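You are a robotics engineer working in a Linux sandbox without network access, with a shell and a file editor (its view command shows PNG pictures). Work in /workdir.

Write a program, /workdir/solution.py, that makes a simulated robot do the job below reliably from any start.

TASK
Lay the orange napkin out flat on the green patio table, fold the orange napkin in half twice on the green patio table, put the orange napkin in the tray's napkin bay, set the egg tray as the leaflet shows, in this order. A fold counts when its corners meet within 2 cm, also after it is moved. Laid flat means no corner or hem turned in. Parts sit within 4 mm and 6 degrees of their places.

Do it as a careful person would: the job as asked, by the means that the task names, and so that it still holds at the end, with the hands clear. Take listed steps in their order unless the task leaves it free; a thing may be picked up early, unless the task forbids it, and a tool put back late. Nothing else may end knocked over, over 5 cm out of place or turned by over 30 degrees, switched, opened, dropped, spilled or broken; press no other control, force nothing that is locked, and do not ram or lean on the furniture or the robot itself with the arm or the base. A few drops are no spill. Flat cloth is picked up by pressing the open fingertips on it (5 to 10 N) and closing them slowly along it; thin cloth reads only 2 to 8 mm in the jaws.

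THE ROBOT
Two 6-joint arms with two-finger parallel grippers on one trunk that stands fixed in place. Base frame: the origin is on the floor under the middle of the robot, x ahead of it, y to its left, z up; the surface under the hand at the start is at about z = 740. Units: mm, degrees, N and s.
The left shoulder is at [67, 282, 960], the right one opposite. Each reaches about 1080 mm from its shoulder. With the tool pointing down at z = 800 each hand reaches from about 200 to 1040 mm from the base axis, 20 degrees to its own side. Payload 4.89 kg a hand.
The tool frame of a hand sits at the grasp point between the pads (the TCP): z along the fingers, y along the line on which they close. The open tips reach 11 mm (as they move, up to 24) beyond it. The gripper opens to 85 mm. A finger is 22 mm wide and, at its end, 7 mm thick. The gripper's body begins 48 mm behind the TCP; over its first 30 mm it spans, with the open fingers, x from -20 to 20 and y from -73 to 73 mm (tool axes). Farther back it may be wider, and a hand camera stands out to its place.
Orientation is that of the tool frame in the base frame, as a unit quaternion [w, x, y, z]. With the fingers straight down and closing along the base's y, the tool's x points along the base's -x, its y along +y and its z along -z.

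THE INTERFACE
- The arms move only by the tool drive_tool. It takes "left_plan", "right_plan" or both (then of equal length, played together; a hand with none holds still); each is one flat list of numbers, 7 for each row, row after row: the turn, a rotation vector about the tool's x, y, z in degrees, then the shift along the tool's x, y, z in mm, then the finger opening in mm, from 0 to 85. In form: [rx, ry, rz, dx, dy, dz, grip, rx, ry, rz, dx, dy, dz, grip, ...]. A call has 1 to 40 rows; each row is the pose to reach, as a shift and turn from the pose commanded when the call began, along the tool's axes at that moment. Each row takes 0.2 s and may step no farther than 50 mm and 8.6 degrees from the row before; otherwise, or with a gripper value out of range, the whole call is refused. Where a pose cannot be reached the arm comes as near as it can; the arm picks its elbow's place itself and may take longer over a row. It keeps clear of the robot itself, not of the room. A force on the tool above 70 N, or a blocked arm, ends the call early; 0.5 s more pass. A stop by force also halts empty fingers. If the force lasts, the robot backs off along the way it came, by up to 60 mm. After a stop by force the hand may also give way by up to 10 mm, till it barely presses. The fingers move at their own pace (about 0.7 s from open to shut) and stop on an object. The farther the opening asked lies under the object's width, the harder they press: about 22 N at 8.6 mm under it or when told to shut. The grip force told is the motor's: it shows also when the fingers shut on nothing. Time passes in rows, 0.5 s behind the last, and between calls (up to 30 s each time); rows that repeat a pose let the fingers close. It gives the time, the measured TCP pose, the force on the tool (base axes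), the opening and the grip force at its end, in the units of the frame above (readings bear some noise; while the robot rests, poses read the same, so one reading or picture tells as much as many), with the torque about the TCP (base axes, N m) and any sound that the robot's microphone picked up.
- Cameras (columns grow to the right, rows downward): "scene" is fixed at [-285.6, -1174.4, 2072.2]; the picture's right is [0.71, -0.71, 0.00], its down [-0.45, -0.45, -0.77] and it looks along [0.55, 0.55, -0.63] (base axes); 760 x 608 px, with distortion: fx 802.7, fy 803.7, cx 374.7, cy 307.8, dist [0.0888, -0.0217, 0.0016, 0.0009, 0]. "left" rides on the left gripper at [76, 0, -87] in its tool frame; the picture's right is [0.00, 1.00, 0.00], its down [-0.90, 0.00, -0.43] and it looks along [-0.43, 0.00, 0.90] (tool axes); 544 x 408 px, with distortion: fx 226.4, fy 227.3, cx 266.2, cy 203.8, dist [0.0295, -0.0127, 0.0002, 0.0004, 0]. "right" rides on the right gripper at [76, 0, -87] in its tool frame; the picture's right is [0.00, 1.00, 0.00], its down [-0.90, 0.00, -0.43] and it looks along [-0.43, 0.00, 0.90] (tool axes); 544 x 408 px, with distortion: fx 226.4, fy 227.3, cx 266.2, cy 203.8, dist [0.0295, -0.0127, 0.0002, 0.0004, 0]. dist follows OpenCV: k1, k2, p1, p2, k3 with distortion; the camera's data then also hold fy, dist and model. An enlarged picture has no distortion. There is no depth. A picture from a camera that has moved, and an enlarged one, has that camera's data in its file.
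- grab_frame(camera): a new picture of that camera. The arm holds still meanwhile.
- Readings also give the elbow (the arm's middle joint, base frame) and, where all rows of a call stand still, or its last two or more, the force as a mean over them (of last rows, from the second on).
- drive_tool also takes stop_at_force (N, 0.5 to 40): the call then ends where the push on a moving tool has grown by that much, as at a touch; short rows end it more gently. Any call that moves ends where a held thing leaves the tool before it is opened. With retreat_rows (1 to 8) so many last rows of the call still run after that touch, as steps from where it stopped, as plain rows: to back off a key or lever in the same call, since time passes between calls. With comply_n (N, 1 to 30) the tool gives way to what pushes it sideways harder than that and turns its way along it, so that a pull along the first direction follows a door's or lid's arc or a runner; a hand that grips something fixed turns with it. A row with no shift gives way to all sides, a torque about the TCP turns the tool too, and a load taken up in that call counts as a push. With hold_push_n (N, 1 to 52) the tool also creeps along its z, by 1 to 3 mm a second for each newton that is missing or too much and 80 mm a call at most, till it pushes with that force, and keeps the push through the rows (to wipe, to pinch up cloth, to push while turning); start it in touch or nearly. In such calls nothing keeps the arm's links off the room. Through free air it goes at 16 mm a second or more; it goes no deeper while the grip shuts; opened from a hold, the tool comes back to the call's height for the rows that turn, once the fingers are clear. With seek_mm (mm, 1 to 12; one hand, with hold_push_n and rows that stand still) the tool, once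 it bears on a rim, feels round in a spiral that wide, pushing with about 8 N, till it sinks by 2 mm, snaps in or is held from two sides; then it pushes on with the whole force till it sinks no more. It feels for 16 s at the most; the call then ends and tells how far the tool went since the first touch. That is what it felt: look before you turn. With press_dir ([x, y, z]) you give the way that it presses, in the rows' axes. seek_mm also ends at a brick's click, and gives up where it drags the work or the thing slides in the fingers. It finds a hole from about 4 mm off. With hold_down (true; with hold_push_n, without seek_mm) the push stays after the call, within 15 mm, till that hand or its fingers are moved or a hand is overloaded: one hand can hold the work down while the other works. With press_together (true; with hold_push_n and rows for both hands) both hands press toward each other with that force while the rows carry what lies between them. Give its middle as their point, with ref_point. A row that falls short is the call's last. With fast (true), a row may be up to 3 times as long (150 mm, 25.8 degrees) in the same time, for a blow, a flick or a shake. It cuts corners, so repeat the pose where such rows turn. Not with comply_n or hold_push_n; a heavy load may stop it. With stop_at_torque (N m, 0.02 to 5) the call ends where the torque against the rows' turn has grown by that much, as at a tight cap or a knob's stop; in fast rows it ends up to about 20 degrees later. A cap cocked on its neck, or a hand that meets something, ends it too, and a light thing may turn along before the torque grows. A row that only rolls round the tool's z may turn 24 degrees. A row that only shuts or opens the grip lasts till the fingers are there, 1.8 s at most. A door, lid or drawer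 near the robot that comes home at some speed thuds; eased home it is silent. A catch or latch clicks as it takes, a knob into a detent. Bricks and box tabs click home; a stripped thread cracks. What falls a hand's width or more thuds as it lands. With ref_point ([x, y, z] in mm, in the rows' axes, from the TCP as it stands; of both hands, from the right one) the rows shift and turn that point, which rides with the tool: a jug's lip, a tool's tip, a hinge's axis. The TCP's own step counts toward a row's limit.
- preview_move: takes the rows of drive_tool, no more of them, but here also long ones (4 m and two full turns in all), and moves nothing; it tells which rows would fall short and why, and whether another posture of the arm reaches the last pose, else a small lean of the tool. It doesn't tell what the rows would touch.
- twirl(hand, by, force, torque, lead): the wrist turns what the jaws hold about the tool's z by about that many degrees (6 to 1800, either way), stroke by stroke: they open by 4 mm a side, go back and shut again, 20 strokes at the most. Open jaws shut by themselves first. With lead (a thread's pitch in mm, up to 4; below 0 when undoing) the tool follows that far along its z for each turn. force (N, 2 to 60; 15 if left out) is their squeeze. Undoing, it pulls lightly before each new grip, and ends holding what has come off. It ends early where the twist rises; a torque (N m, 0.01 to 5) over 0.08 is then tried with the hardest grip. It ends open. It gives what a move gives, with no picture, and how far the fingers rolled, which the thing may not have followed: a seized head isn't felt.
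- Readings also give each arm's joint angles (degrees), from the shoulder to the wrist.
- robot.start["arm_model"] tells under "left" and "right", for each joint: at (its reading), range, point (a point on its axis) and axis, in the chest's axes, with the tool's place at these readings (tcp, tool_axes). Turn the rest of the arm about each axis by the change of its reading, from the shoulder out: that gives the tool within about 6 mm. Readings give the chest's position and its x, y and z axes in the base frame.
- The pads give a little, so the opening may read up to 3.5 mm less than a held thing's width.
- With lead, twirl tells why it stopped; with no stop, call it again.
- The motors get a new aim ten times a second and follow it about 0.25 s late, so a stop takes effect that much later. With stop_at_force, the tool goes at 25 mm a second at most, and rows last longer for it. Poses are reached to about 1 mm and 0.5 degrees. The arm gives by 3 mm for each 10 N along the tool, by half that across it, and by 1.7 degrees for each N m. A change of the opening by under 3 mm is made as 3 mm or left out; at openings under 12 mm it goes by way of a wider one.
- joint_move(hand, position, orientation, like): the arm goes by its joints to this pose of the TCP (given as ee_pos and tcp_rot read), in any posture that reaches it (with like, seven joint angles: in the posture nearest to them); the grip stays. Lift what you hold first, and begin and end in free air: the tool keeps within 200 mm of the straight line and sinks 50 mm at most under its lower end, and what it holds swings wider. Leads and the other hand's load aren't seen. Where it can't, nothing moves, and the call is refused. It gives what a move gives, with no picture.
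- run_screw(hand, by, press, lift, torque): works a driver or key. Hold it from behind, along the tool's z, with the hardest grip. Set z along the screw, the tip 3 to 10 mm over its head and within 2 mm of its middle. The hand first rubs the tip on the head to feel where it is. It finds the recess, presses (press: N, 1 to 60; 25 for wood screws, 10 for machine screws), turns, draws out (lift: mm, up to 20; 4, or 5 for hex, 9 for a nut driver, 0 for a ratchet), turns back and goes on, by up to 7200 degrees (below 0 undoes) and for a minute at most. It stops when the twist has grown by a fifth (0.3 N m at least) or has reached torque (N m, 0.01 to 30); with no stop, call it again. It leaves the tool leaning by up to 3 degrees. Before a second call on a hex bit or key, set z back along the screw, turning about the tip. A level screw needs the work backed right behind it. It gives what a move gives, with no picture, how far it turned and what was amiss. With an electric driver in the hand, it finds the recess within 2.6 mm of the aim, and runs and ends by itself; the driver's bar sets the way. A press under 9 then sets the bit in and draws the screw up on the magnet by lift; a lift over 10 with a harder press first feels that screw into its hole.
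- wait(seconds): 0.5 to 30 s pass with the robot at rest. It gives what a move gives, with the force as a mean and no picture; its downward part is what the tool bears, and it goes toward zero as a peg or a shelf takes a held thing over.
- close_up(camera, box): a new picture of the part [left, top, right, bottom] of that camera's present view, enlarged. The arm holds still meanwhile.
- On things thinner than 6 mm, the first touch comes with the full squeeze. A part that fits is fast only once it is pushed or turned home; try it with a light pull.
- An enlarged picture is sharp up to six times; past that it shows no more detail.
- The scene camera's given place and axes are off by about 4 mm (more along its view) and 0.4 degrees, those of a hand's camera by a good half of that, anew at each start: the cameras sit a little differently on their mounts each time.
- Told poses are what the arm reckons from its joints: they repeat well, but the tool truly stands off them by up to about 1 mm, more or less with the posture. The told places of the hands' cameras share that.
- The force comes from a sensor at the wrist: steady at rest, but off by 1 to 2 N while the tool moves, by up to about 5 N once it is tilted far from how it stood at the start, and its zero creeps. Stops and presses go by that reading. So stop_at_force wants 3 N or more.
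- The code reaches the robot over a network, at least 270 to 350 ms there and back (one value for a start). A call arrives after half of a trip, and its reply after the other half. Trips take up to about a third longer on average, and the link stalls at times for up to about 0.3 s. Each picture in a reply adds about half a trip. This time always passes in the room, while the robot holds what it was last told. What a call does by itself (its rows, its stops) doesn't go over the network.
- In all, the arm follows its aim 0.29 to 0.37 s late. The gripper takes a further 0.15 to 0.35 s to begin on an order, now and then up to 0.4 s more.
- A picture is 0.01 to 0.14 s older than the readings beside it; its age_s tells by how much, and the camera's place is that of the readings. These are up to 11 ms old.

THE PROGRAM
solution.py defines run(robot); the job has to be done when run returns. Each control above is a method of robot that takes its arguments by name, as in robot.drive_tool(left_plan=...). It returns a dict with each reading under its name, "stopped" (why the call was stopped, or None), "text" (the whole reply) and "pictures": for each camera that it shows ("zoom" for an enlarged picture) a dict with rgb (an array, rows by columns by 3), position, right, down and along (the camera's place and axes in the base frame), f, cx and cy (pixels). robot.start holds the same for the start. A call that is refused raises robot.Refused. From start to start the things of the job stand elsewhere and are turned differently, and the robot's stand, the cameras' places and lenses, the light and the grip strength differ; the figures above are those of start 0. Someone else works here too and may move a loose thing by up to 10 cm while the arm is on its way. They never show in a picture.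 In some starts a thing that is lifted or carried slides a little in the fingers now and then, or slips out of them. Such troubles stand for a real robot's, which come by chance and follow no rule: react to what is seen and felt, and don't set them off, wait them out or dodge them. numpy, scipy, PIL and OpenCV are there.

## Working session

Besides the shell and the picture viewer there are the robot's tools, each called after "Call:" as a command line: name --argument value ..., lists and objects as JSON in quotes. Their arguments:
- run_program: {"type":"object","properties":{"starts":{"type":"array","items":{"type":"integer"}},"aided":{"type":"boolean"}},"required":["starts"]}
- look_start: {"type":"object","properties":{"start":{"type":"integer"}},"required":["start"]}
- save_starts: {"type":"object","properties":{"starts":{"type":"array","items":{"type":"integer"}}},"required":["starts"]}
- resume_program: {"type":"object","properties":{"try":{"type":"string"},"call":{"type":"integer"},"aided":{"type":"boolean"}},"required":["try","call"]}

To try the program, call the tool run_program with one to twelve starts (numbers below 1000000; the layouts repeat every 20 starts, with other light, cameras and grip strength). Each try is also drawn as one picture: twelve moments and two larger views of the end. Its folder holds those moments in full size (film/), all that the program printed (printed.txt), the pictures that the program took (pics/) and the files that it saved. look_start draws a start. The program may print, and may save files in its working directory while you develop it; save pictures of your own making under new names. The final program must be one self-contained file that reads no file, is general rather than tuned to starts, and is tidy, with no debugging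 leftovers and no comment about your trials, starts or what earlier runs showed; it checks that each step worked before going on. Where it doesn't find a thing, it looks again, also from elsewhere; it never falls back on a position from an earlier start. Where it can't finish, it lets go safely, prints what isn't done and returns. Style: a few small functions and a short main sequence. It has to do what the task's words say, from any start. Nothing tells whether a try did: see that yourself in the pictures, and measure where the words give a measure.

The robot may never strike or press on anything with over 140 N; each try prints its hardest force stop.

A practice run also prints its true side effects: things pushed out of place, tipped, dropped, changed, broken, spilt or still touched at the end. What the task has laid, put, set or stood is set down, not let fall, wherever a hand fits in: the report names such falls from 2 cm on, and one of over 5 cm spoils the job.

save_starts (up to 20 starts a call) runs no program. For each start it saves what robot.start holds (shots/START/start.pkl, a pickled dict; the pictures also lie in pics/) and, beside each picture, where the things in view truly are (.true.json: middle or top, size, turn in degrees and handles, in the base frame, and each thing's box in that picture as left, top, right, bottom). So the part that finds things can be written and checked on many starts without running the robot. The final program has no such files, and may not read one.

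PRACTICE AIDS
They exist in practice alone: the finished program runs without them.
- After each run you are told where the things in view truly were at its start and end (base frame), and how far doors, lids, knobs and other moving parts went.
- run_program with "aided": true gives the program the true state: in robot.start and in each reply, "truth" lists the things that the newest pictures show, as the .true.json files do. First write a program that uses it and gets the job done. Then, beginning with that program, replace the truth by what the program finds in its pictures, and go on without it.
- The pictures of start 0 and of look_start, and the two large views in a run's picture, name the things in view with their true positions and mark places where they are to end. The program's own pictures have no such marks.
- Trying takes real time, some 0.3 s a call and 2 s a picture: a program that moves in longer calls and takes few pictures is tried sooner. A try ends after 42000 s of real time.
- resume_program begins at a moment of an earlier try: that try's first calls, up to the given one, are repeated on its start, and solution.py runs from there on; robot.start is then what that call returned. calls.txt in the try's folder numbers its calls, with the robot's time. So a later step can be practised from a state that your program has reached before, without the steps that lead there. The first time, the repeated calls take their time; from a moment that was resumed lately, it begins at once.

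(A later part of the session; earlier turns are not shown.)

```bash
cd /workdir; ls; wc -l src/*.py; cat src/a_base.py
```

```text
__pycache__
cy.py
dec.py
dec2.py
e1.py
e10.py
e11.py
e12.py
e13.py
e2.py
e3.py
e4.py
e5.py
e6.py
e7.py
e8.py
e9.py
ed.py
fake.py
fl.py
k2.py
kin.py
lg.py
lib0.py
m.py
mk.sh
nap.py
pics
runs
sheets.py
shots
solution.py
src
src_0101
start0
t1.py
t2.py
t3.py
t4.py
t5.py
t6.py
t7.py
undef.py
v
vv.py
vw.py
x1.py
x2.py
x3_1.py
x3_2.py
x3_3.py
x3_4.py
x4.py
x5.py
x6.py
x7.py
x8.py
xlib.py
xlib2.py
xlib3.py
  325 src/a_base.py
  141 src/b_site.py
  303 src/c_cloth.py
  179 src/d_fold.py
   46 src/dev.py
  353 src/e_parts.py
   26 src/f_main.py
 1373 total
"""Lay the napkin flat, fold it twice, put it in the tray's bay and set the egg tray."""
import itertools
import math

import cv2
import numpy as np
from scipy.optimize import least_squares
from scipy.spatial.transform import Rotation

LEFT, RIGHT = "left", "right"
HANDS = (LEFT, RIGHT)
SIDE = {LEFT: 1, RIGHT: -1}
OTHER = {LEFT: RIGHT, RIGHT: LEFT}
TABLE_Z = 740.0
OPEN = 85.0
CRAMPED = 640.0  # with more reach than this to spare, an arm is folded up as far as it goes
UP = np.array([0.0, 0.0, 1.0])
EDGE_SAMPLES = 90


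class Unfinished(Exception):
    """A step of the job could not be done."""


# ---------------------------------------------------------------- geometry

def unit(v):
    return np.asarray(v, float) / max(np.linalg.norm(v), 1e-9)


def heading(v):
    return math.degrees(math.atan2(v[1], v[0]))


def direction(degrees):
    return np.array([math.cos(math.radians(degrees)), math.sin(math.radians(degrees))])


def across(v):
    return np.array([-v[1], v[0]])


def at(xy, z):
    return np.array([xy[0], xy[1], z], float)


def dist(a, b):
    return float(np.linalg.norm(np.asarray(a, float)[:2] - np.asarray(b, float)[:2]))


def tool(yaw=0.0, lean=0.0, toward=0.0):
    """Fingers down, then leaning their tips toward a heading. At yaw 0 they close along y, with the camera behind."""
    tilt = Rotation.from_rotvec(at(lean * direction(toward - 90), 0), degrees=True)
    return tilt * Rotation.from_euler("z", yaw, degrees=True) * Rotation.from_quat([0, 1, 0, 0])


def leaning(yaw, lean):
    """The same, with the lean as a level vector in degrees."""
    return tool(yaw, float(np.linalg.norm(lean)), heading(lean))


def wrapped(degrees):
    return (degrees + 180) % 360 - 180


def closing_yaw(line, near):
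    """The yaw nearest to `near` at which the fingers close along `line`."""
    return (heading(line) - near) % 180 - 90 + near


def tip_length(opening):
    """How far the fingertips stand beyond the TCP."""
    return math.sqrt(57.15 ** 2 - (opening / 2 - 5.5) ** 2) - 32.5


def by_tip(tip, rotation, grip=None, opening=0.0):
    """The pose that brings the fingertips to a point."""
    return tip - tip_length(opening) * rotation.apply(UP), rotation, grip


def arm_base(hand):
    return np.array([60.0, 420.0 * SIDE[hand], 960.0])


def spare_reach(hand, position, rotation=None):
    """By how many mm the arm could stretch beyond this pose."""
    fingers = -UP if rotation is None else rotation.apply(UP)
    wrist = np.asarray(position, float) - 242 * fingers - arm_base(hand)
    radius = max(np.linalg.norm(wrist[:2]), 140.0)
    out = at(direction(heading(wrist) + SIDE[hand] * math.degrees(math.asin(130 / radius))), 0)
    forward = unit(np.cross(np.cross(out, UP), fingers))
    return 812 - math.hypot((wrist - 100 * forward) @ out, (wrist - 100 * forward)[2])


# ---------------------------------------------------------------- motion

class Arms:
    """Moves the hands through poses in the base frame and keeps the newest readings."""

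    def __init__(self, robot):
        self.robot = robot
        self.reading = robot.start
        self.grip = {h: 0.0 if self.reading[h + "_grasp_force"] > 3 else min(OPEN, self.width(h)) for h in HANDS}
        self.mount = {h: mount_of(robot.start, h) for h in HANDS}
        self.mount_error = {h: np.zeros(3) for h in HANDS}
        self.green = {h: table_colour(robot.start["pictures"][h]["rgb"]) for h in HANDS}

    def position(self, hand):
        return np.array(self.reading[hand + "_ee_pos"], float)

    def rotation(self, hand):
        return Rotation.from_quat(np.roll(self.reading[hand + "_tcp_rot"], -1))

    def width(self, hand):
        return self.reading[hand + "_width"]

    def holds(self, hand):
        return self.grip[hand] < self.width(hand) - 1.0

    def load(self, hand):
        """The force on a hand and its torque about the TCP in N mm."""
        return np.array([self.reading[hand + "_contact_force"], 1000 * np.array(self.reading[hand + "_moment"])])

    def move(self, *stops, step=45.0, rest=0, **options):
        """Go through stops {hand: (position, rotation, grip)}, None keeping a value. Tells why it stopped early."""
        hands = [h for h in HANDS if any(h in stop for stop in stops)]
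        now = {h: (self.position(h), self.rotation(h), self.grip[h]) for h in hands}
        rows = {h: [] for h in hands}
        for stop in stops:
            aim = {h: [old if new is None else new for new, old in zip(stop.get(h, now[h]), now[h])] for h in hands}
            turn = {h: self._turn(now[h][1], aim[h][1]) for h in hands}
            count = math.ceil(max(max(np.linalg.norm(aim[h][0] - now[h][0]) / step, turn[h][1] / 7.5, 1) for h in hands))
            for h, k in itertools.product(hands, range(1, count + 1)):
                a = k / count
                rows[h].append((now[h][0] + a * (aim[h][0] - now[h][0]), turn[h][0](a), now[h][2] + a * (aim[h][2] - now[h][2])))
            now = aim
        return self.play({h: r + r[-1:] * rest for h, r in rows.items()}, **options)

    @staticmethod
    def _turn(start, end):
        """A blend of two orientations whose yaw never passes the wrist's end stop, and its length in degrees."""
        def split(rotation):
            lean = Rotation.align_vectors([rotation.apply(UP)], [-UP])[0]
            return np.array([*lean.as_rotvec(degrees=True)[:2], heading(-(lean.inv() * rotation).apply([1, 0, 0]))])
        a, b = split(start), split(end)

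        def blend(t):
            x, y, yaw = a + t * (b - a)
            return Rotation.from_rotvec([x, y, 0], degrees=True) * tool(yaw)
        steps = [(blend(t / 8).inv() * blend((t + 1) / 8)).magnitude() for t in range(8)]
        return blend, math.degrees(8 * max(steps))

    def play(self, rows, **options):
        """Drive the rows {hand: [(position, rotation, grip), ...]} as they are."""
        for first in range(0, len(next(iter(rows.values()))), 40):
            plans = {}
            for hand, poses in rows.items():
                origin, back = self.position(hand), self.rotation(hand).inv()
                if first and np.linalg.norm(poses[first - 1][0] - origin) > 4:
                    return "fell short"
                plans[hand + "_plan"] = [float(v) for p, r, g in poses[first:first + 40]
                                         for v in (*(back * r).as_rotvec(degrees=True), *back.apply(p - origin), np.clip(g, 0, OPEN))]
            self.reading = self.robot.drive_tool(**plans, **options)
            for hand in rows:
                self.grip[hand] = plans[hand + "_plan"][-1]
            if self.reading["stopped"]:
                return self.reading["stopped"]
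        return None

    def go(self, hand, position=None, rotation=None, grip=None, **options):
        return self.move({hand: (position, rotation, grip)}, **options)

    def bring(self, hand, pose):
        """Move one hand to a pose while the other makes way."""
        return self.move({hand: pose, OTHER[hand]: park_pose(OTHER[hand])})

    def picture(self, hand, points=None):
        """A picture from a hand's camera, enlarged round the points if any are given."""
        rotation = self.rotation(hand)
        if points is None:
            view = self.robot.grab_frame(camera=hand)["pictures"][hand]
        else:
            size = np.array(self.mount[hand]["rgb"].shape[1::-1])
            pixels = project(self.mount[hand], rotation.inv().apply(points - self.position(hand)))
            low, high = np.clip(pixels.min(0), 0, size - 20), np.clip(pixels.max(0), 20, size)
            view = self.robot.close_up(camera=hand, box=[int(v) for v in (*low, *np.maximum(high, low + 20))])["pictures"]["zoom"]
        return {**view, "position": view["position"] - rotation.apply(self.mount_error[hand]), "green": self.green[hand]}


# ---------------------------------------------------------------- pictures

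def mount_of(reading, hand):
    """A hand camera's data in the frame of its tool."""
    view = reading["pictures"][hand]
    back = Rotation.from_quat(np.roll(reading[hand + "_tcp_rot"], -1)).inv()
    axes = {key: back.apply(np.array(view[key])) for key in ("right", "down", "along")}
    return {**view, **axes, "position": back.apply(view["position"] - np.array(reading[hand + "_ee_pos"]))}


def project(view, points):
    """The pixels at which points of the base frame show."""
    offset = np.asarray(points, float) - view["position"]
    depth = np.maximum(offset @ view["along"], 1.0)
    x, y = np.clip(offset @ view["right"] / depth, -1.7, 1.7), np.clip(offset @ view["down"] / depth, -1.7, 1.7)
    if view.get("dist") is not None:
        k1, k2, p1, p2, k3 = view["dist"]
        r = x * x + y * y
        gain = 1 + r * (k1 + r * (k2 + r * k3))
        x, y = x * gain + 2 * p1 * x * y + p2 * (r + 2 * x * x), y * gain + p1 * (r + 2 * y * y) + 2 * p2 * x * y
    return np.stack([view["f"] * x + view["cx"], view.get("fy", view["f"]) * y + view["cy"]], -1)


def shades(rgb):
    """Red over green, blue over green and green itself, as logarithms."""
    red, green, blue = np.moveaxis(np.log(cv2.GaussianBlur(rgb.astype(np.float32), (0, 0), 0.7) + 4), -1, 0)
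    return np.dstack([red - green, blue - green, green])


def table_colour(rgb):
    """The shades of the green table in a picture, which take in the camera's colour cast."""
    pixels = shades(rgb).reshape(-1, 3)
    return np.median(pixels[(pixels[:, 0] < -0.07) & (pixels[:, 1] < 0.05) & (pixels[:, 2] > 3.8)], axis=0)


class Map:
    """A picture laid onto a level plane, rows along x and columns along y, its shades measured from the table's."""

    def __init__(self, view, low, high, z=TABLE_Z, cell=1.0):
        self.low, self.cell = np.array(low[:2], float), cell
        self.xy = np.stack(np.meshgrid(*(np.arange(low[i], high[i], cell) for i in (0, 1)), indexing="ij"), -1)
        pixels = project(view, np.dstack([self.xy, np.full(self.xy.shape[:2], z)])).astype(np.float32)
        self.seen = ((pixels > 1) & (pixels < np.array(view["rgb"].shape[1::-1]) - 2)).all(-1)
        self.red, self.blue, self.light = np.moveaxis(cv2.remap(shades(view["rgb"]), pixels, None, cv2.INTER_LINEAR) - view["green"], -1, 0)
        self.table = self.seen & (np.hypot(self.red, self.blue) < 0.12)
        if self.table.mean() > 0.1:
            self.light -= np.median(self.light[self.table])

    def outline(self, mask):
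        contours = cv2.findContours(mask.astype(np.uint8), cv2.RETR_EXTERNAL, cv2.CHAIN_APPROX_NONE)[0]
        return self.low + self.cell * max(contours, key=cv2.contourArea)[:, 0, ::-1]

    def filled(self, outline):
        cells = np.round(16 * (outline - self.low)[:, ::-1] / self.cell).astype(np.int32)
        return cv2.fillPoly(np.zeros(self.seen.shape, np.uint8), [cells], 1, shift=4) > 0

    def blobs(self, mask, least):
        """The outlines of the mask's pieces that cover at least so many square millimetres."""
        contours = cv2.findContours((mask & self.seen).astype(np.uint8), cv2.RETR_EXTERNAL, cv2.CHAIN_APPROX_NONE)[0]
        return [self.low + self.cell * c[::-1, 0, ::-1] for c in contours if cv2.contourArea(c) * self.cell ** 2 > least]


def area(outline):
    return cv2.contourArea(outline.astype(np.float32))


def box_of(outline):
    """The middle of the smallest rectangle round an outline, its short and long side, and the long side's heading."""
    middle, (first, second), turn = cv2.minAreaRect(outline.astype(np.float32))
    return np.array(middle), min(first, second), max(first, second), turn + (90 if second > first else 0)


def morph(mask, operation, size):
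    disc = cv2.getStructuringElement(cv2.MORPH_ELLIPSE, (size, size))
    return cv2.morphologyEx(mask.astype(np.uint8), operation, disc) > 0


def look_pose(arms, hand, target, height, yaw=0.0):
    """A pose in reach from which the camera has the target in the part of its view that the fingers leave free."""
    mount = arms.mount[hand]
    free = unit(mount["along"] - 0.3 * mount["down"])
    upright = tool(yaw, math.degrees(math.atan2(free[0], free[2])), yaw)
    for pull in range(0, 400, 20):
        eye = at(target[:2] + pull * unit(arm_base(hand)[:2] - target[:2]), target[2] + height)
        rotation = Rotation.align_vectors([unit(target - eye)], [upright.apply(free)])[0] * upright
        position = eye - rotation.apply(mount["position"])
        if spare_reach(hand, position, rotation) > 20:
            break
    return position, rotation, OPEN


def park_pose(hand):
    return np.array([430.0, 480.0 * SIDE[hand], 1060.0]), tool(), OPEN


def box_points(low, high, z=TABLE_Z):
    return np.array([[x, y, z] for x in (low[0], high[0]) for y in (low[1], high[1])])


def hull_of(view, points):
    """The corners of a convex body's outline in a picture, with the outward normals and lengths of its sides."""
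    pixels = project(view, points)
    corners = pixels[cv2.convexHull(pixels.astype(np.float32), returnPoints=False)[:, 0]]
    sides = np.roll(corners, -1, 0) - corners
    lengths = np.linalg.norm(sides, axis=1)
    return corners, sides[:, ::-1] * [1, -1] / np.maximum(lengths, 1e-9)[:, None], lengths


def edges_near(view, image, points, span):
    """The sharpest changes of colour within a span of pixels of a convex body's outline, all round it."""
    corners, normals, lengths = hull_of(view, points)
    run = np.r_[0, lengths.cumsum()]
    places = np.linspace(0, run[-1], EDGE_SAMPLES, endpoint=False)
    spots = np.stack([np.interp(places, run, np.r_[c, c[0]]) for c in corners.T], -1)
    offsets = np.arange(-span - 1, span + 1.01, 0.25)[:, None]
    lines = spots[:, None] + offsets * normals[np.searchsorted(run, places, "right") - 1, None]
    colours = cv2.remap(image, lines.astype(np.float32), None, cv2.INTER_CUBIC, borderMode=cv2.BORDER_REPLICATE)
    steps = np.linalg.norm(colours[:, 8:] - colours[:, :-8], axis=2)
    best = (steps * np.linspace(1, 2, steps.shape[1])).argmax(1)
    return lines[np.arange(len(lines)), best + 4][(steps.max(1) > 5) & (best > 0) & (best < steps.shape[1] - 1)]


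def fit(view, body, start, spans):
    """The values for which body(values) has its outline on the picture's edges, and the share of the outline that has."""
    image = cv2.GaussianBlur(view["rgb"].astype(np.float32), (0, 0), 1.2)
    values = start = np.array(start, float)
    scale = view["f"] / np.linalg.norm(body(values).mean(0) - view["position"])
    for span in spans:
        edges = edges_near(view, image, body(values), span * scale)

        def misses(trial):
            corners, normals, _ = hull_of(view, body(trial))
            return np.r_[((edges[:, None] - corners) * normals).sum(-1).max(1) / scale, 0.05 * (trial - start)]
        result = least_squares(misses, values, bounds=(start - 28, start + 28), loss="cauchy", f_scale=0.2 * span, max_nfev=12)
        values = result.x
    return values, np.sum(np.abs(result.fun[:len(edges)]) < 0.4 * spans[-1]) / EDGE_SAMPLES
```

```bash
cd /workdir; cat src/b_site.py src/c_cloth.py
```

```text
# ---------------------------------------------------------------- the table and the tray

TRAY_HALF, BAY_HALF = np.array([173.0, 112.0]), 103.0
TRAY_RIM_Z, INSERT_Z, TRAY_FLOOR_Z = 766.0, 758.0, 746.0
LOOK_Z = 890.0
COLOURS = {  # the height at which a colour mostly shows, the least width of a part of it, and its test
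    "blue": (782, 26, lambda m: m.blue - m.red > 0.25),
    "pale": (776, 24, lambda m: (m.red > 0.08) & (m.red < 0.33) & (m.blue > 0.0) & (m.light > -0.03)),
    "dark": (786, 14, lambda m: (m.red > 0.09) & (m.red < 0.3) & (m.blue > 0.06) & (m.light < -0.08)),
    "ochre": (768, 26, lambda m: (m.red - m.blue > 0.4) & (m.red < 0.6) & (m.blue < -0.12) | (m.red > 0.3) & (m.light < -0.9)),
}


class Tray:
    """The tray's middle and axes: the first points from the holes to the bay, the second to the left."""

    def __init__(self, point, turn, offset):
        self.axes = np.array([direction(turn), direction(turn + 90)])
        self.middle = point - np.asarray(offset) @ self.axes
        self.bay = self.spot((61, 0))

    def spot(self, offset):
        return self.middle + np.asarray(offset) @ self.axes

    def covers(self, xy, margin=0):
        return (np.abs((xy - self.middle) @ self.axes.T) < TRAY_HALF + margin).all(-1)


class Thing:
    """Something small that stands about, as far as an overview tells."""

    def __init__(self, colour, xy):
        self.colour, self.xy, self.floor, self.top = colour, xy, TABLE_Z, TABLE_Z + 57
        self.kind, self.placed, self.likeness = None, False, {}


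class Site:
    """What is known of the table: its front edge, the tray, the lane and the spot for the napkin, and the things beside it."""

    def __init__(self, arms):
        self.things = []
        self.tray, self.front = find_tray(arms)
        self.lane = self.tray.middle[1] - 328
        self.spread = np.array([0.88 * self.front + 246, self.lane])

    def survey(self, arms, hand, shift=(0, 0)):
        """Look over one hand's part of the table and note anew what stands there."""
        low, high = np.array([[-20, -640], [520, 230]] if hand == RIGHT else [[-20, -330], [520, 600]]) + [self.front, self.lane]
        target = np.array([self.front + 225, self.lane + (-260 if hand == RIGHT else 160)]) + shift
        arms.bring(hand, look_pose(arms, hand, at(target, TABLE_Z), 560))
        self.note(arms.picture(hand, box_points((low[0], target[1] - 340), (high[0], target[1] + 340))), low, high)

    def note(self, view, low, high):
        self.things = [thing for thing in self.things if thing.placed]
        self.ground = Map(view, low, high, cell=2.0)
        free = morph(self.ground.table, cv2.MORPH_CLOSE, 5)
        for thing, outline in things_in(view, low, high, self.tray):
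            if all(dist(thing.xy, other.xy) > 30 for other in self.things if other.placed):
                self.things.append(thing)
                free |= morph(self.ground.filled(outline), cv2.MORPH_DILATE, 13) & ~self.tray.covers(self.ground.xy)
        self.distance = 2 * cv2.distanceTransform(np.pad(morph(free, cv2.MORPH_CLOSE, 5), 1).astype(np.uint8), cv2.DIST_L2, 5)[1:-1, 1:-1]

    def room(self, xy, but=None):
        """How far a point of the table is from whatever else is there."""
        row, column = np.clip((xy - self.ground.low) / 2, 0, np.array(self.distance.shape) - 1).astype(int)
        return min([self.distance[row, column]] + [dist(xy, thing.xy) - 24 for thing in self.things if thing is not but])

    def highest(self, start, end, but):
        """The top of the highest thing near a straight way."""
        way = np.linspace(start[:2], end[:2], 30)
        return max([TRAY_RIM_Z] + [t.top for t in self.things if t is not but and np.linalg.norm(way - t.xy, axis=1).min() < 70])

    def free_spot(self, thing, near, room, allowed):
        """The allowed spot with so much room that lies nearest to a point; failing that, a tighter one."""
        spots = [xy for xy in self.ground.xy[::7, ::7].reshape(-1, 2) if allowed(xy)]
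        if not spots:
            raise Unfinished("there is no room on the table")
        return min(spots, key=lambda xy: dist(xy, near) + 25 * max(0, room - self.room(xy, thing)))


def things_in(view, low, high, tray):
    """The small coloured things that a view shows on the table or in the tray, each with its outline on the table."""
    for colour, (z, least, test) in COLOURS.items():
        plan = Map(view, low, high, z, 1.5)
        for outline in plan.blobs(morph(test(plan), cv2.MORPH_OPEN, 5), 170):
            middle, short, long, _ = box_of(outline)
            if long > 85 or short < least or not low[0] + 32 < middle[0] < high[0] - 42:
                continue
            inside = plan.filled(outline)
            ring = morph(inside, cv2.MORPH_DILATE, 15) & ~morph(inside, cv2.MORPH_DILATE, 7)
            if plan.table[ring].mean() > 0.45 or (tray.covers(middle, -10) and colour != "ochre"):
                thing, hollow = Thing(colour, middle), (plan.light[inside] < -0.7).mean()
                thing.likeness = {"egg": short - 37, "salt": 37 - short, "honey": hollow - 0.05, "lid": 0.05 - hollow}
                yield thing, view["position"][:2] + (outline - view["position"][:2]) * (view["position"][2] - TABLE_Z) / (view["position"][2] - z)


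def tray_in(view):
    """The tray, found by its dark insert, or None."""
    plan = Map(view, (200, -150), (1100, 750), INSERT_Z, 1.5)
    insert = morph((plan.red > 0.28) & (plan.blue > -0.07) & (plan.light < 0.05), cv2.MORPH_OPEN, 3)
    for outline in plan.blobs(morph(insert, cv2.MORPH_CLOSE, 3), 11000):
        middle, short, long, turn = box_of(outline)
        if abs(short - 122) < 22 and abs(long - 206) < 22:
            return Tray(middle, turn % 180 - 90, (-103, 0))
    return None


def find_tray(arms):
    """The tray, from afar and then from near by, and the x of the table's front edge."""
    for target in ((530, 320), (700, 320), (480, 200), (620, 480)):
        arms.bring(LEFT, look_pose(arms, LEFT, at(target, TABLE_Z), 580))
        tray = tray_in(arms.picture(LEFT))
        if tray:
            arms.go(LEFT, *look_pose(arms, LEFT, at(tray.spot((-130, 0)), TABLE_Z), 360))
            view = arms.picture(LEFT)
            tray = tray_in(view) or tray
            ground = Map(view, tray.middle - [400, 330], tray.middle - [150, 120])
            rows = morph(ground.table, cv2.MORPH_CLOSE, 9).mean(1) > 0.3
            return tray, ground.xy[np.flatnonzero(~rows).max(initial=0), 0, 0] + 4
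    raise Unfinished("the tray is not to be seen")


def look_down(arms, hand, xy, yaw):
    """An enlarged picture from straight above a point, or from as nearly above it as the arm reaches."""
    rotation = tool(yaw)
    position = at(xy - rotation.apply(arms.mount[hand]["position"] - arms.mount_error[hand])[:2], LOOK_Z)
    while spare_reach(hand, position) < 12:
        position -= 10 * at(unit((position - arm_base(hand))[:2]), 0)
    arms.bring(hand, (position, rotation, None if arms.holds(hand) else OPEN))
    return arms.picture(hand, box_points(xy - 55, xy + 55, TABLE_Z + 35))


def calibrate(arms, hand, measure):
    """Measure one spot with the hand turned both ways: half the difference is the camera's offset on its mount."""
    first, second = measure(90), measure(-90)
    if first is None or second is None or dist(first, second) > 16:
        return False
    arms.mount_error[hand] += tool(90).inv().apply(at((first - second) / 2, 0))
    return True


# ---------------------------------------------------------------- seeing and holding the napkin

NAPKIN = 315.0
PINCHES = {1: (28, 0.0, 7), 2: (32, 1.7, 14), 4: (36, 2.1, 14)}  # layers: bite, drop of the outer fingertip, push
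INSET = 16.0


def cloth_in(plan, tray):
    """Where a map shows the napkin. Its paler hem counts only where it can't be the tray's wood."""
    orange = morph((plan.red > 0.55) & (plan.red - plan.blue > 0.85) & plan.seen, cv2.MORPH_OPEN, 5)
    hem = (plan.red - plan.blue > 0.42) & morph(orange, cv2.MORPH_DILATE, 25) & ~tray.covers(plan.xy, 6)
    return morph(morph(orange | hem, cv2.MORPH_CLOSE, 11), cv2.MORPH_ERODE, 3) & plan.seen


def napkin_in(plan, tray):
    """The napkin's outline on a map, anticlockwise, or None."""
    outlines = plan.blobs(cloth_in(plan, tray), 6000)
    if not outlines:
        return None
    outline = max(outlines, key=area)
    return outline if cv2.contourArea(outline.astype(np.float32), True) > 0 else outline[::-1]


def see_napkin(arms, site):
    """The napkin's outline from above. The right hand looks while the left one holds the napkin."""
    low, high = np.array([site.front - 25, site.lane - 260]), np.array([site.front + 450, site.lane + 220])
    busy = arms.holds(LEFT)
    for hand, height, wider in ((RIGHT, 520, 0), (RIGHT, 600, 150)) if busy else ((LEFT, 520, 0), (RIGHT, 560, 150), (LEFT, 600, 300)):
        pose = look_pose(arms, hand, at((low + high) / 2 - [40 * busy, 70 * busy], TABLE_Z), height)
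        arms.move({hand: pose}) if busy else arms.bring(hand, pose)
        view = arms.picture(hand, box_points(low - wider, high + wider))
        outline = napkin_in(Map(view, low - [35, 70 + wider], high + [70, 110 + wider]), site.tray)
        if outline is not None:
            return outline
    raise Unfinished("the napkin is not to be seen")


def turning(points):
    edges = np.roll(points, -1, 0) - points
    angles = np.degrees(np.arctan2(edges[:, 1], edges[:, 0]))
    return wrapped(angles - np.roll(angles, 1))


class Corner:
    """A corner of an outline: its point, and the directions and lengths of the edges that leave it."""

    def __init__(self, points, i):
        self.point = points[i]
        ends = [points[i - 1], points[(i + 1) % len(points)]]
        self.edges = [unit(end - self.point) for end in ends]
        self.lengths = [dist(end, self.point) for end in ends]
        self.angle = 180 - turning(points)[i]
        self.out = unit(self.normal(0) + self.normal(1))
        self.square = math.exp(-((self.angle - 90) / 18) ** 2) * min(1, min(self.lengths) / 60)

    def normal(self, k):
        """The outward normal of edge k."""
        return across(self.edges[k]) * (-1 if k else 1)

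    def on_edge(self, k, distance):
        return self.point + distance * self.edges[k], self.normal(k)


def corners_of(outline):
    """The outline's outward corners, without those at which it hardly bends."""
    points = cv2.approxPolyDP(outline.astype(np.float32), 4.0, True)[:, 0].astype(float)
    while len(points) > 4 and np.abs(turning(points)).min() < 20:
        points = np.delete(points, np.abs(turning(points)).argmin(), 0)
    return [corner for corner in (Corner(points, i) for i in range(len(points))) if corner.angle < 165]


class Sheet:
    """An outline taken as a rectangle: its axes, its sizes along them and its corners, keyed by their signs along the axes."""

    def __init__(self, outline):
        ahead = direction((box_of(outline)[3] + 45) % 90 - 45)
        self.outline, self.axes = outline, np.array([ahead, across(ahead)])
        local = outline @ self.axes.T
        low, high = local.min(0), local.max(0)
        self.size, self.middle, self.area = high - low, (low + high) / 2 @ self.axes, area(outline)
        self.corners, self.blunt, self.gap = {}, {}, 0.0
        for signs in itertools.product((-1, 1), repeat=2):
            gaps = np.linalg.norm(local - np.where(np.array(signs) > 0, high, low), axis=1)
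            corner = (local[gaps < gaps.min() + 35] * signs).max(0) * signs
            self.corners[signs] = corner @ self.axes
            self.gap = max(self.gap, gaps.min())
            self.blunt[signs] = np.linalg.norm(local - corner, axis=1).min()
        log('   sheet', rnd(self.size), 'area', round(self.area / NAPKIN ** 2, 3), 'gap', round(self.gap), 'blunt', rnd([*self.blunt.values()]), 'turn', round(heading(ahead)), [rnd(c) for c in self.corners.values()])

    def measures(self, size, within):
        """Whether it is a whole rectangle of this size."""
        return max(*np.abs(self.size - size), self.gap / 2, *self.blunt.values()) < within and self.area > np.prod(np.array(size) - 0.7 * within)

    def spot(self, signs, axis, inset=INSET):
        """A point near a corner, on the edge that faces along an axis, and that edge's outward normal."""
        return self.corners[signs] - inset * signs[1 - axis] * self.axes[1 - axis], signs[axis] * self.axes[axis]

    def tip(self, signs):
        """A corner's tip and the direction in which it points."""
        out = unit(np.array(signs) @ self.axes)
        return self.corners[signs] - 5 * out, out


def pinch(arms, grips, layers=1, deeper=0):
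    """For {hand: (point on the edge, outward normal, yaw)}: pin the cloth with one fingertip and draw the other up to it.
    On several layers the tool is leant till both fingers bear alike: the outer one then catches the lowest layer."""
    bite, drop, push = np.add(PINCHES[layers], (deeper, 0, 0)).tolist()

    def pose(hand, width, height):
        point, normal, yaw = grips[hand]
        slope = drop / (max(width, 8) + 7)
        tip = at(point - (bite - width / 2) * normal, TABLE_Z + height + slope * (width / 2 + 7))
        return by_tip(tip, leaning(yaw, -math.degrees(slope) * normal), width, width)
    opening = bite + (8 if layers == 1 else 6)
    arms.move(*({h: pose(h, opening, height) for h in grips} for height in (130, 36)), rest=3 * (layers > 1))
    unloaded = {h: arms.load(h) for h in grips}
    if len(grips) > 1:
        arms.move({h: pose(h, opening, 8) for h in grips}, step=5, stop_at_force=5)
    for hand in grips:
        arms.go(hand, *pose(hand, opening, -6), step=4, stop_at_force=3.5)
    floor = {h: arms.position(h)[2] - pose(h, opening, 0)[0][2] for h in grips}
    if max(floor.values()) > 16:
        return False
    for hand in [*grips] * 5 if layers > 1 else ():
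        arms.play({hand: [pose(hand, opening, floor[hand])] * 6}, hold_push_n=push)
        (force, torque), normal = arms.load(hand) - unloaded[hand], at(grips[hand][1], 0)
        outward = (torque @ np.cross(normal, UP) - 22 * force @ normal) / max(force[2], 3)
        log('   level', round(drop, 2), round(outward), rnd(force, 1))
        if -6 < outward < 13:
            break
        drop += np.clip((4 - outward) / 40, -0.7, 0.7)
        floor[hand] = arms.position(hand)[2] - pose(hand, opening, 0)[0][2]
    widths = [*np.linspace(opening, 0, 9 if layers == 1 else 13)[1:], 0]
    arms.play({h: [pose(h, w, floor[h]) for w in widths] for h in grips}, hold_push_n=push)
    arms.move({h: (arms.position(h) + 0.5 * UP, None, None) for h in grips}, rest=2)
    return all(map(arms.holds, grips))


def stroke(arms, spots, layers=1, opening=0):
    """For {hand: (point on the edge, outward normal)}: skim the cloth up to that edge, so that what is turned up lies down."""
    def poses(short, height):
        return {h: by_tip(at(point - short * out, TABLE_Z + height + 0.8 * (layers - 1)),
                          tool(closing_yaw(across(out) if opening else out, -75 * SIDE[h])), opening, opening)
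                for h, (point, out) in spots.items()}
    arms.move({**{h: park_pose(h) for h in HANDS}, **poses(64, 130)}, poses(64, 15))
    arms.move(poses(54, 7), poses(26, 5), poses(14, 3.5), poses(13, 0.5), step=5, rest=2)
    arms.move(poses(13, 130))


def let_go(arms, site):
    """Free the hands. What still hangs from them is first laid down on the table."""
    def release(hands):
        if hands:
            low = {h: (at(arms.position(h), min(arms.position(h)[2], TABLE_Z + 80)) if arms.holds(h) else None, None, None) for h in hands}
            high = {h: (at(arms.position(h), max(arms.position(h)[2], LOOK_Z)), None, None) for h in hands}
            arms.move(low, {h: (None, None, 40) for h in hands}, high, step=30)
            arms.move({h: park_pose(h) for h in hands})
    hanging = [h for h in HANDS if arms.holds(h) and arms.position(h)[2] > TABLE_Z + 170]
    release([h for h in HANDS if h not in hanging and arms.grip[h] < 50])
    if hanging:
        arms.move(*({h: (np.array([site.front + x, site.lane + 130 * SIDE[h] * (len(hanging) - 1), z]), None, None) for h in hanging}
                    for x, z in ((110, 1130), (130, 1000), (270, TABLE_Z + 50))), step=30)
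    release(hanging)


# ---------------------------------------------------------------- laying the napkin flat

def take_corner(arms, site, outline, hint, missed):
    """With the left hand, pinch the tip of the napkin that looks most like one of its own corners. Notes a miss."""
    def handy(corner):
        free = not site.tray.covers(corner.point, 30) or np.abs(site.tray.axes @ (corner.point - site.tray.bay)).max() < BAY_HALF - 15
        return free and spare_reach(LEFT, at(corner.point, 880)) > 5 and corner.point[0] > site.front + 5

    def merit(corner):
        near = 0 if hint is None else 1.5 * math.exp(-dist(corner.point, hint) / 30)
        tried = sum(dist(corner.point, point) < 25 for point in missed)
        return corner.square + near - 0.6 * tried + (180 - corner.angle + dist(corner.point, outline.mean(0))) / 300
    corner = max(filter(handy, corners_of(outline)), key=merit, default=None)
    point, out = (corner.point, corner.out) if corner else (outline.mean(0) + [0, 14], direction(90))
    taken = pinch(arms, {LEFT: (point, out, closing_yaw(out, 0))}, deeper=min(12 * len(missed), 24))
    missed.append(point)
    return taken


def lay_tail(arms, site, yaw, short=False):
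    """Hang the napkin from the left hand and draw it out to the left, so that its farthest corner trails. Gives that corner."""
    def pose(out, height, lean):
        return {LEFT: by_tip(np.array([site.front + 125, site.lane + out, TABLE_Z + height]), tool(yaw, lean, -90))}
    arms.move({LEFT: (arms.position(LEFT) + 60 * UP, None, None), RIGHT: park_pose(RIGHT)}, pose(20, 400, 35), pose(-20, 500, 50), step=35)
    arms.move(pose(-170, 500, 55), step=25, rest=4)
    path = ((-150, 330, 55), (0, 170, 45), (140, 60, 35)) if short else ((-150, 460, 55), (110, 290, 45), (330, 120, 35))
    arms.move(*(pose(*stop) for stop in path), step=25)
    return min(corners_of(see_napkin(arms, site)), key=lambda c: c.point[1]) if arms.holds(LEFT) else None


def lay_across(arms, site, rotations, span, beyond):
    """Hang the napkin between both hands, draw it taut and drag it over the table's front edge to so far beyond its spot."""
    def poses(x, z, width):
        return {h: (np.array([x, site.lane + SIDE[h] * width / 2, z]), rotations[h], None) for h in HANDS}
    front, end = site.front, site.spread[0] + beyond
    arms.move({h: (arms.position(h) + 60 * UP, None, None) for h in HANDS}, poses(front + 110, 1090, span - 25), step=35)
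    if not all(map(arms.holds, HANDS)):
        return False
    taut = arms.move(poses(front + 110, 1090, span + 14), step=4, stop_at_force=3)
    span = dist(arms.position(LEFT), arms.position(RIGHT)) - (6 if taut else 10)
    if all(map(arms.holds, HANDS)):
        path = ((front - 45, 1085), (front - 45, 960), (front + 20, 840), (end - 60, 800), (end, TABLE_Z + 32))
        arms.move(*(poses(x, z, span) for x, z in path), step=28)
    return all(map(arms.holds, HANDS))


def slide_off(arms, hands):
    """Open the hands that hold the far hem low over the table and draw them on, so that the hem falls flat."""
    path = ((0, 0, 0), (30, 0, 6), (36, 25 if len(hands) == 1 else 0, 100))
    arms.move(*({h: (arms.position(h) + shift, None, 30) for h in hands} for shift in path), step=30)


def spread_from_corner(arms, site):
    """With one corner in the left hand, find its neighbour and lay the napkin out by the two. Gives a corner that it saw."""
    for yaw in (0, -125):
        tail = lay_tail(arms, site, yaw)
        if tail is None:
            return None
        log('   tail', rnd(tail.point), round(tail.angle), rnd(tail.lengths), round(dist(tail.point, arms.position(LEFT))))
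        length = dist(tail.point, arms.position(LEFT))
        if length < 260:
            tail = lay_tail(arms, site, yaw, short=True)
            return tail and tail.point
        if abs(tail.angle - 90) < 30 or length < 310:
            break
    if abs(tail.angle - 90) > 30 or length < 335:
        return tail.point
    far = int(tail.edges[1][0] > tail.edges[0][0])
    point, normal = tail.on_edge(far, min(75, tail.lengths[far] - 5))
    helper = closing_yaw(normal, 0)
    if not pinch(arms, {RIGHT: (point, normal, helper)}):
        return tail.point
    if not lay_across(arms, site, {LEFT: tool(yaw, 30, -90), RIGHT: tool(helper, 20, 90)}, 350, 90):
        return None
    slide_off(arms, [RIGHT])
    corner = min(corners_of(see_napkin(arms, site)), key=lambda c: c.point[0])
    log('   neighbour', rnd(corner.point), round(corner.angle), rnd(corner.lengths), round(dist(corner.point, arms.position(LEFT))))
    point, normal = corner.on_edge(int(corner.edges[1][1] > corner.edges[0][1]), INSET)
    if not pinch(arms, {RIGHT: (point, normal, closing_yaw(normal, 45))}):
        return corner.point
    if lay_across(arms, site, {LEFT: tool(-90 if yaw else 90, 30, -90), RIGHT: tool(90)}, 272, 130):
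        slide_off(arms, HANDS)
    return None


def near_hem(sheet):
    """The left and the right end of the napkin's near hem if that shows whole, or None."""
    if sheet.measures((NAPKIN - 10, NAPKIN), 32):
        return sheet.corners[-1, 1], sheet.corners[-1, -1]
    near = sorted(corners_of(sheet.outline), key=lambda c: c.point[0])[:2]
    if abs(dist(near[0].point, near[1].point) - NAPKIN) < 14 and min(c.square for c in near) > 0.6:
        return sorted((c.point for c in near), key=lambda point: -point[1])
    return None


def spread_by_hem(arms, site, left, right):
    """Lay the napkin out by the ends of its near hem. That turns it over, and what was tucked under comes on top."""
    along = unit(left - right)
    grips = {h: (end - SIDE[h] * INSET * along, across(along), closing_yaw(across(along), -90 * SIDE[h]))
             for h, end in ((LEFT, left), (RIGHT, right))}
    if pinch(arms, grips) and lay_across(arms, site, {h: tool(-90 * SIDE[h]) for h in HANDS}, 282, 130):
        slide_off(arms, HANDS)


def smooth(arms, site, sheet):
    """Stroke the far hem outward, and then each corner that is not sharp. Gives the sheet as it then lies."""
    ahead = sheet.axes[0]
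    hem = {h: sheet.spot((-1, SIDE[h]), 0, 13)[0] + NAPKIN * ahead for h in HANDS}
    stroke(arms, {h: (hem[h], ahead) for h in HANDS})
    stroke(arms, {LEFT: (sum(hem.values()) / 2, ahead)}, opening=OPEN)
    sheet = Sheet(see_napkin(arms, site))
    blunt = [signs for signs, gap in sheet.blunt.items() if gap > 8]
    for signs in blunt:
        stroke(arms, {LEFT if signs[1] > 0 else RIGHT: sheet.tip(signs)})
    return Sheet(see_napkin(arms, site)) if blunt else sheet


def flatten(arms, site, hint=None):
    """Lay the napkin out flat in its lane, beginning at a corner near the hint. Gives the sheet."""
    missed, turned = [], 0
    for _ in range(20):
        let_go(arms, site)
        sheet = Sheet(see_napkin(arms, site))
        if sheet.measures((NAPKIN - 10, NAPKIN), 28) and dist(sheet.middle, site.spread) < 32:
            sheet = smooth(arms, site, sheet)
            if sheet.measures((NAPKIN + 2, NAPKIN + 2), 12) and sheet.area > 0.975 * NAPKIN ** 2:
                return sheet
        hem = near_hem(sheet)
        turned = turned + 1 if hem and turned < 3 else 0
        if turned:
            spread_by_hem(arms, site, *hem)
        elif take_corner(arms, site, sheet.outline, hint, missed):
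            hint = spread_from_corner(arms, site)
            if arms.holds(LEFT) or arms.grip[LEFT]:
                missed.clear()
    raise Unfinished("the napkin does not lie flat")
```

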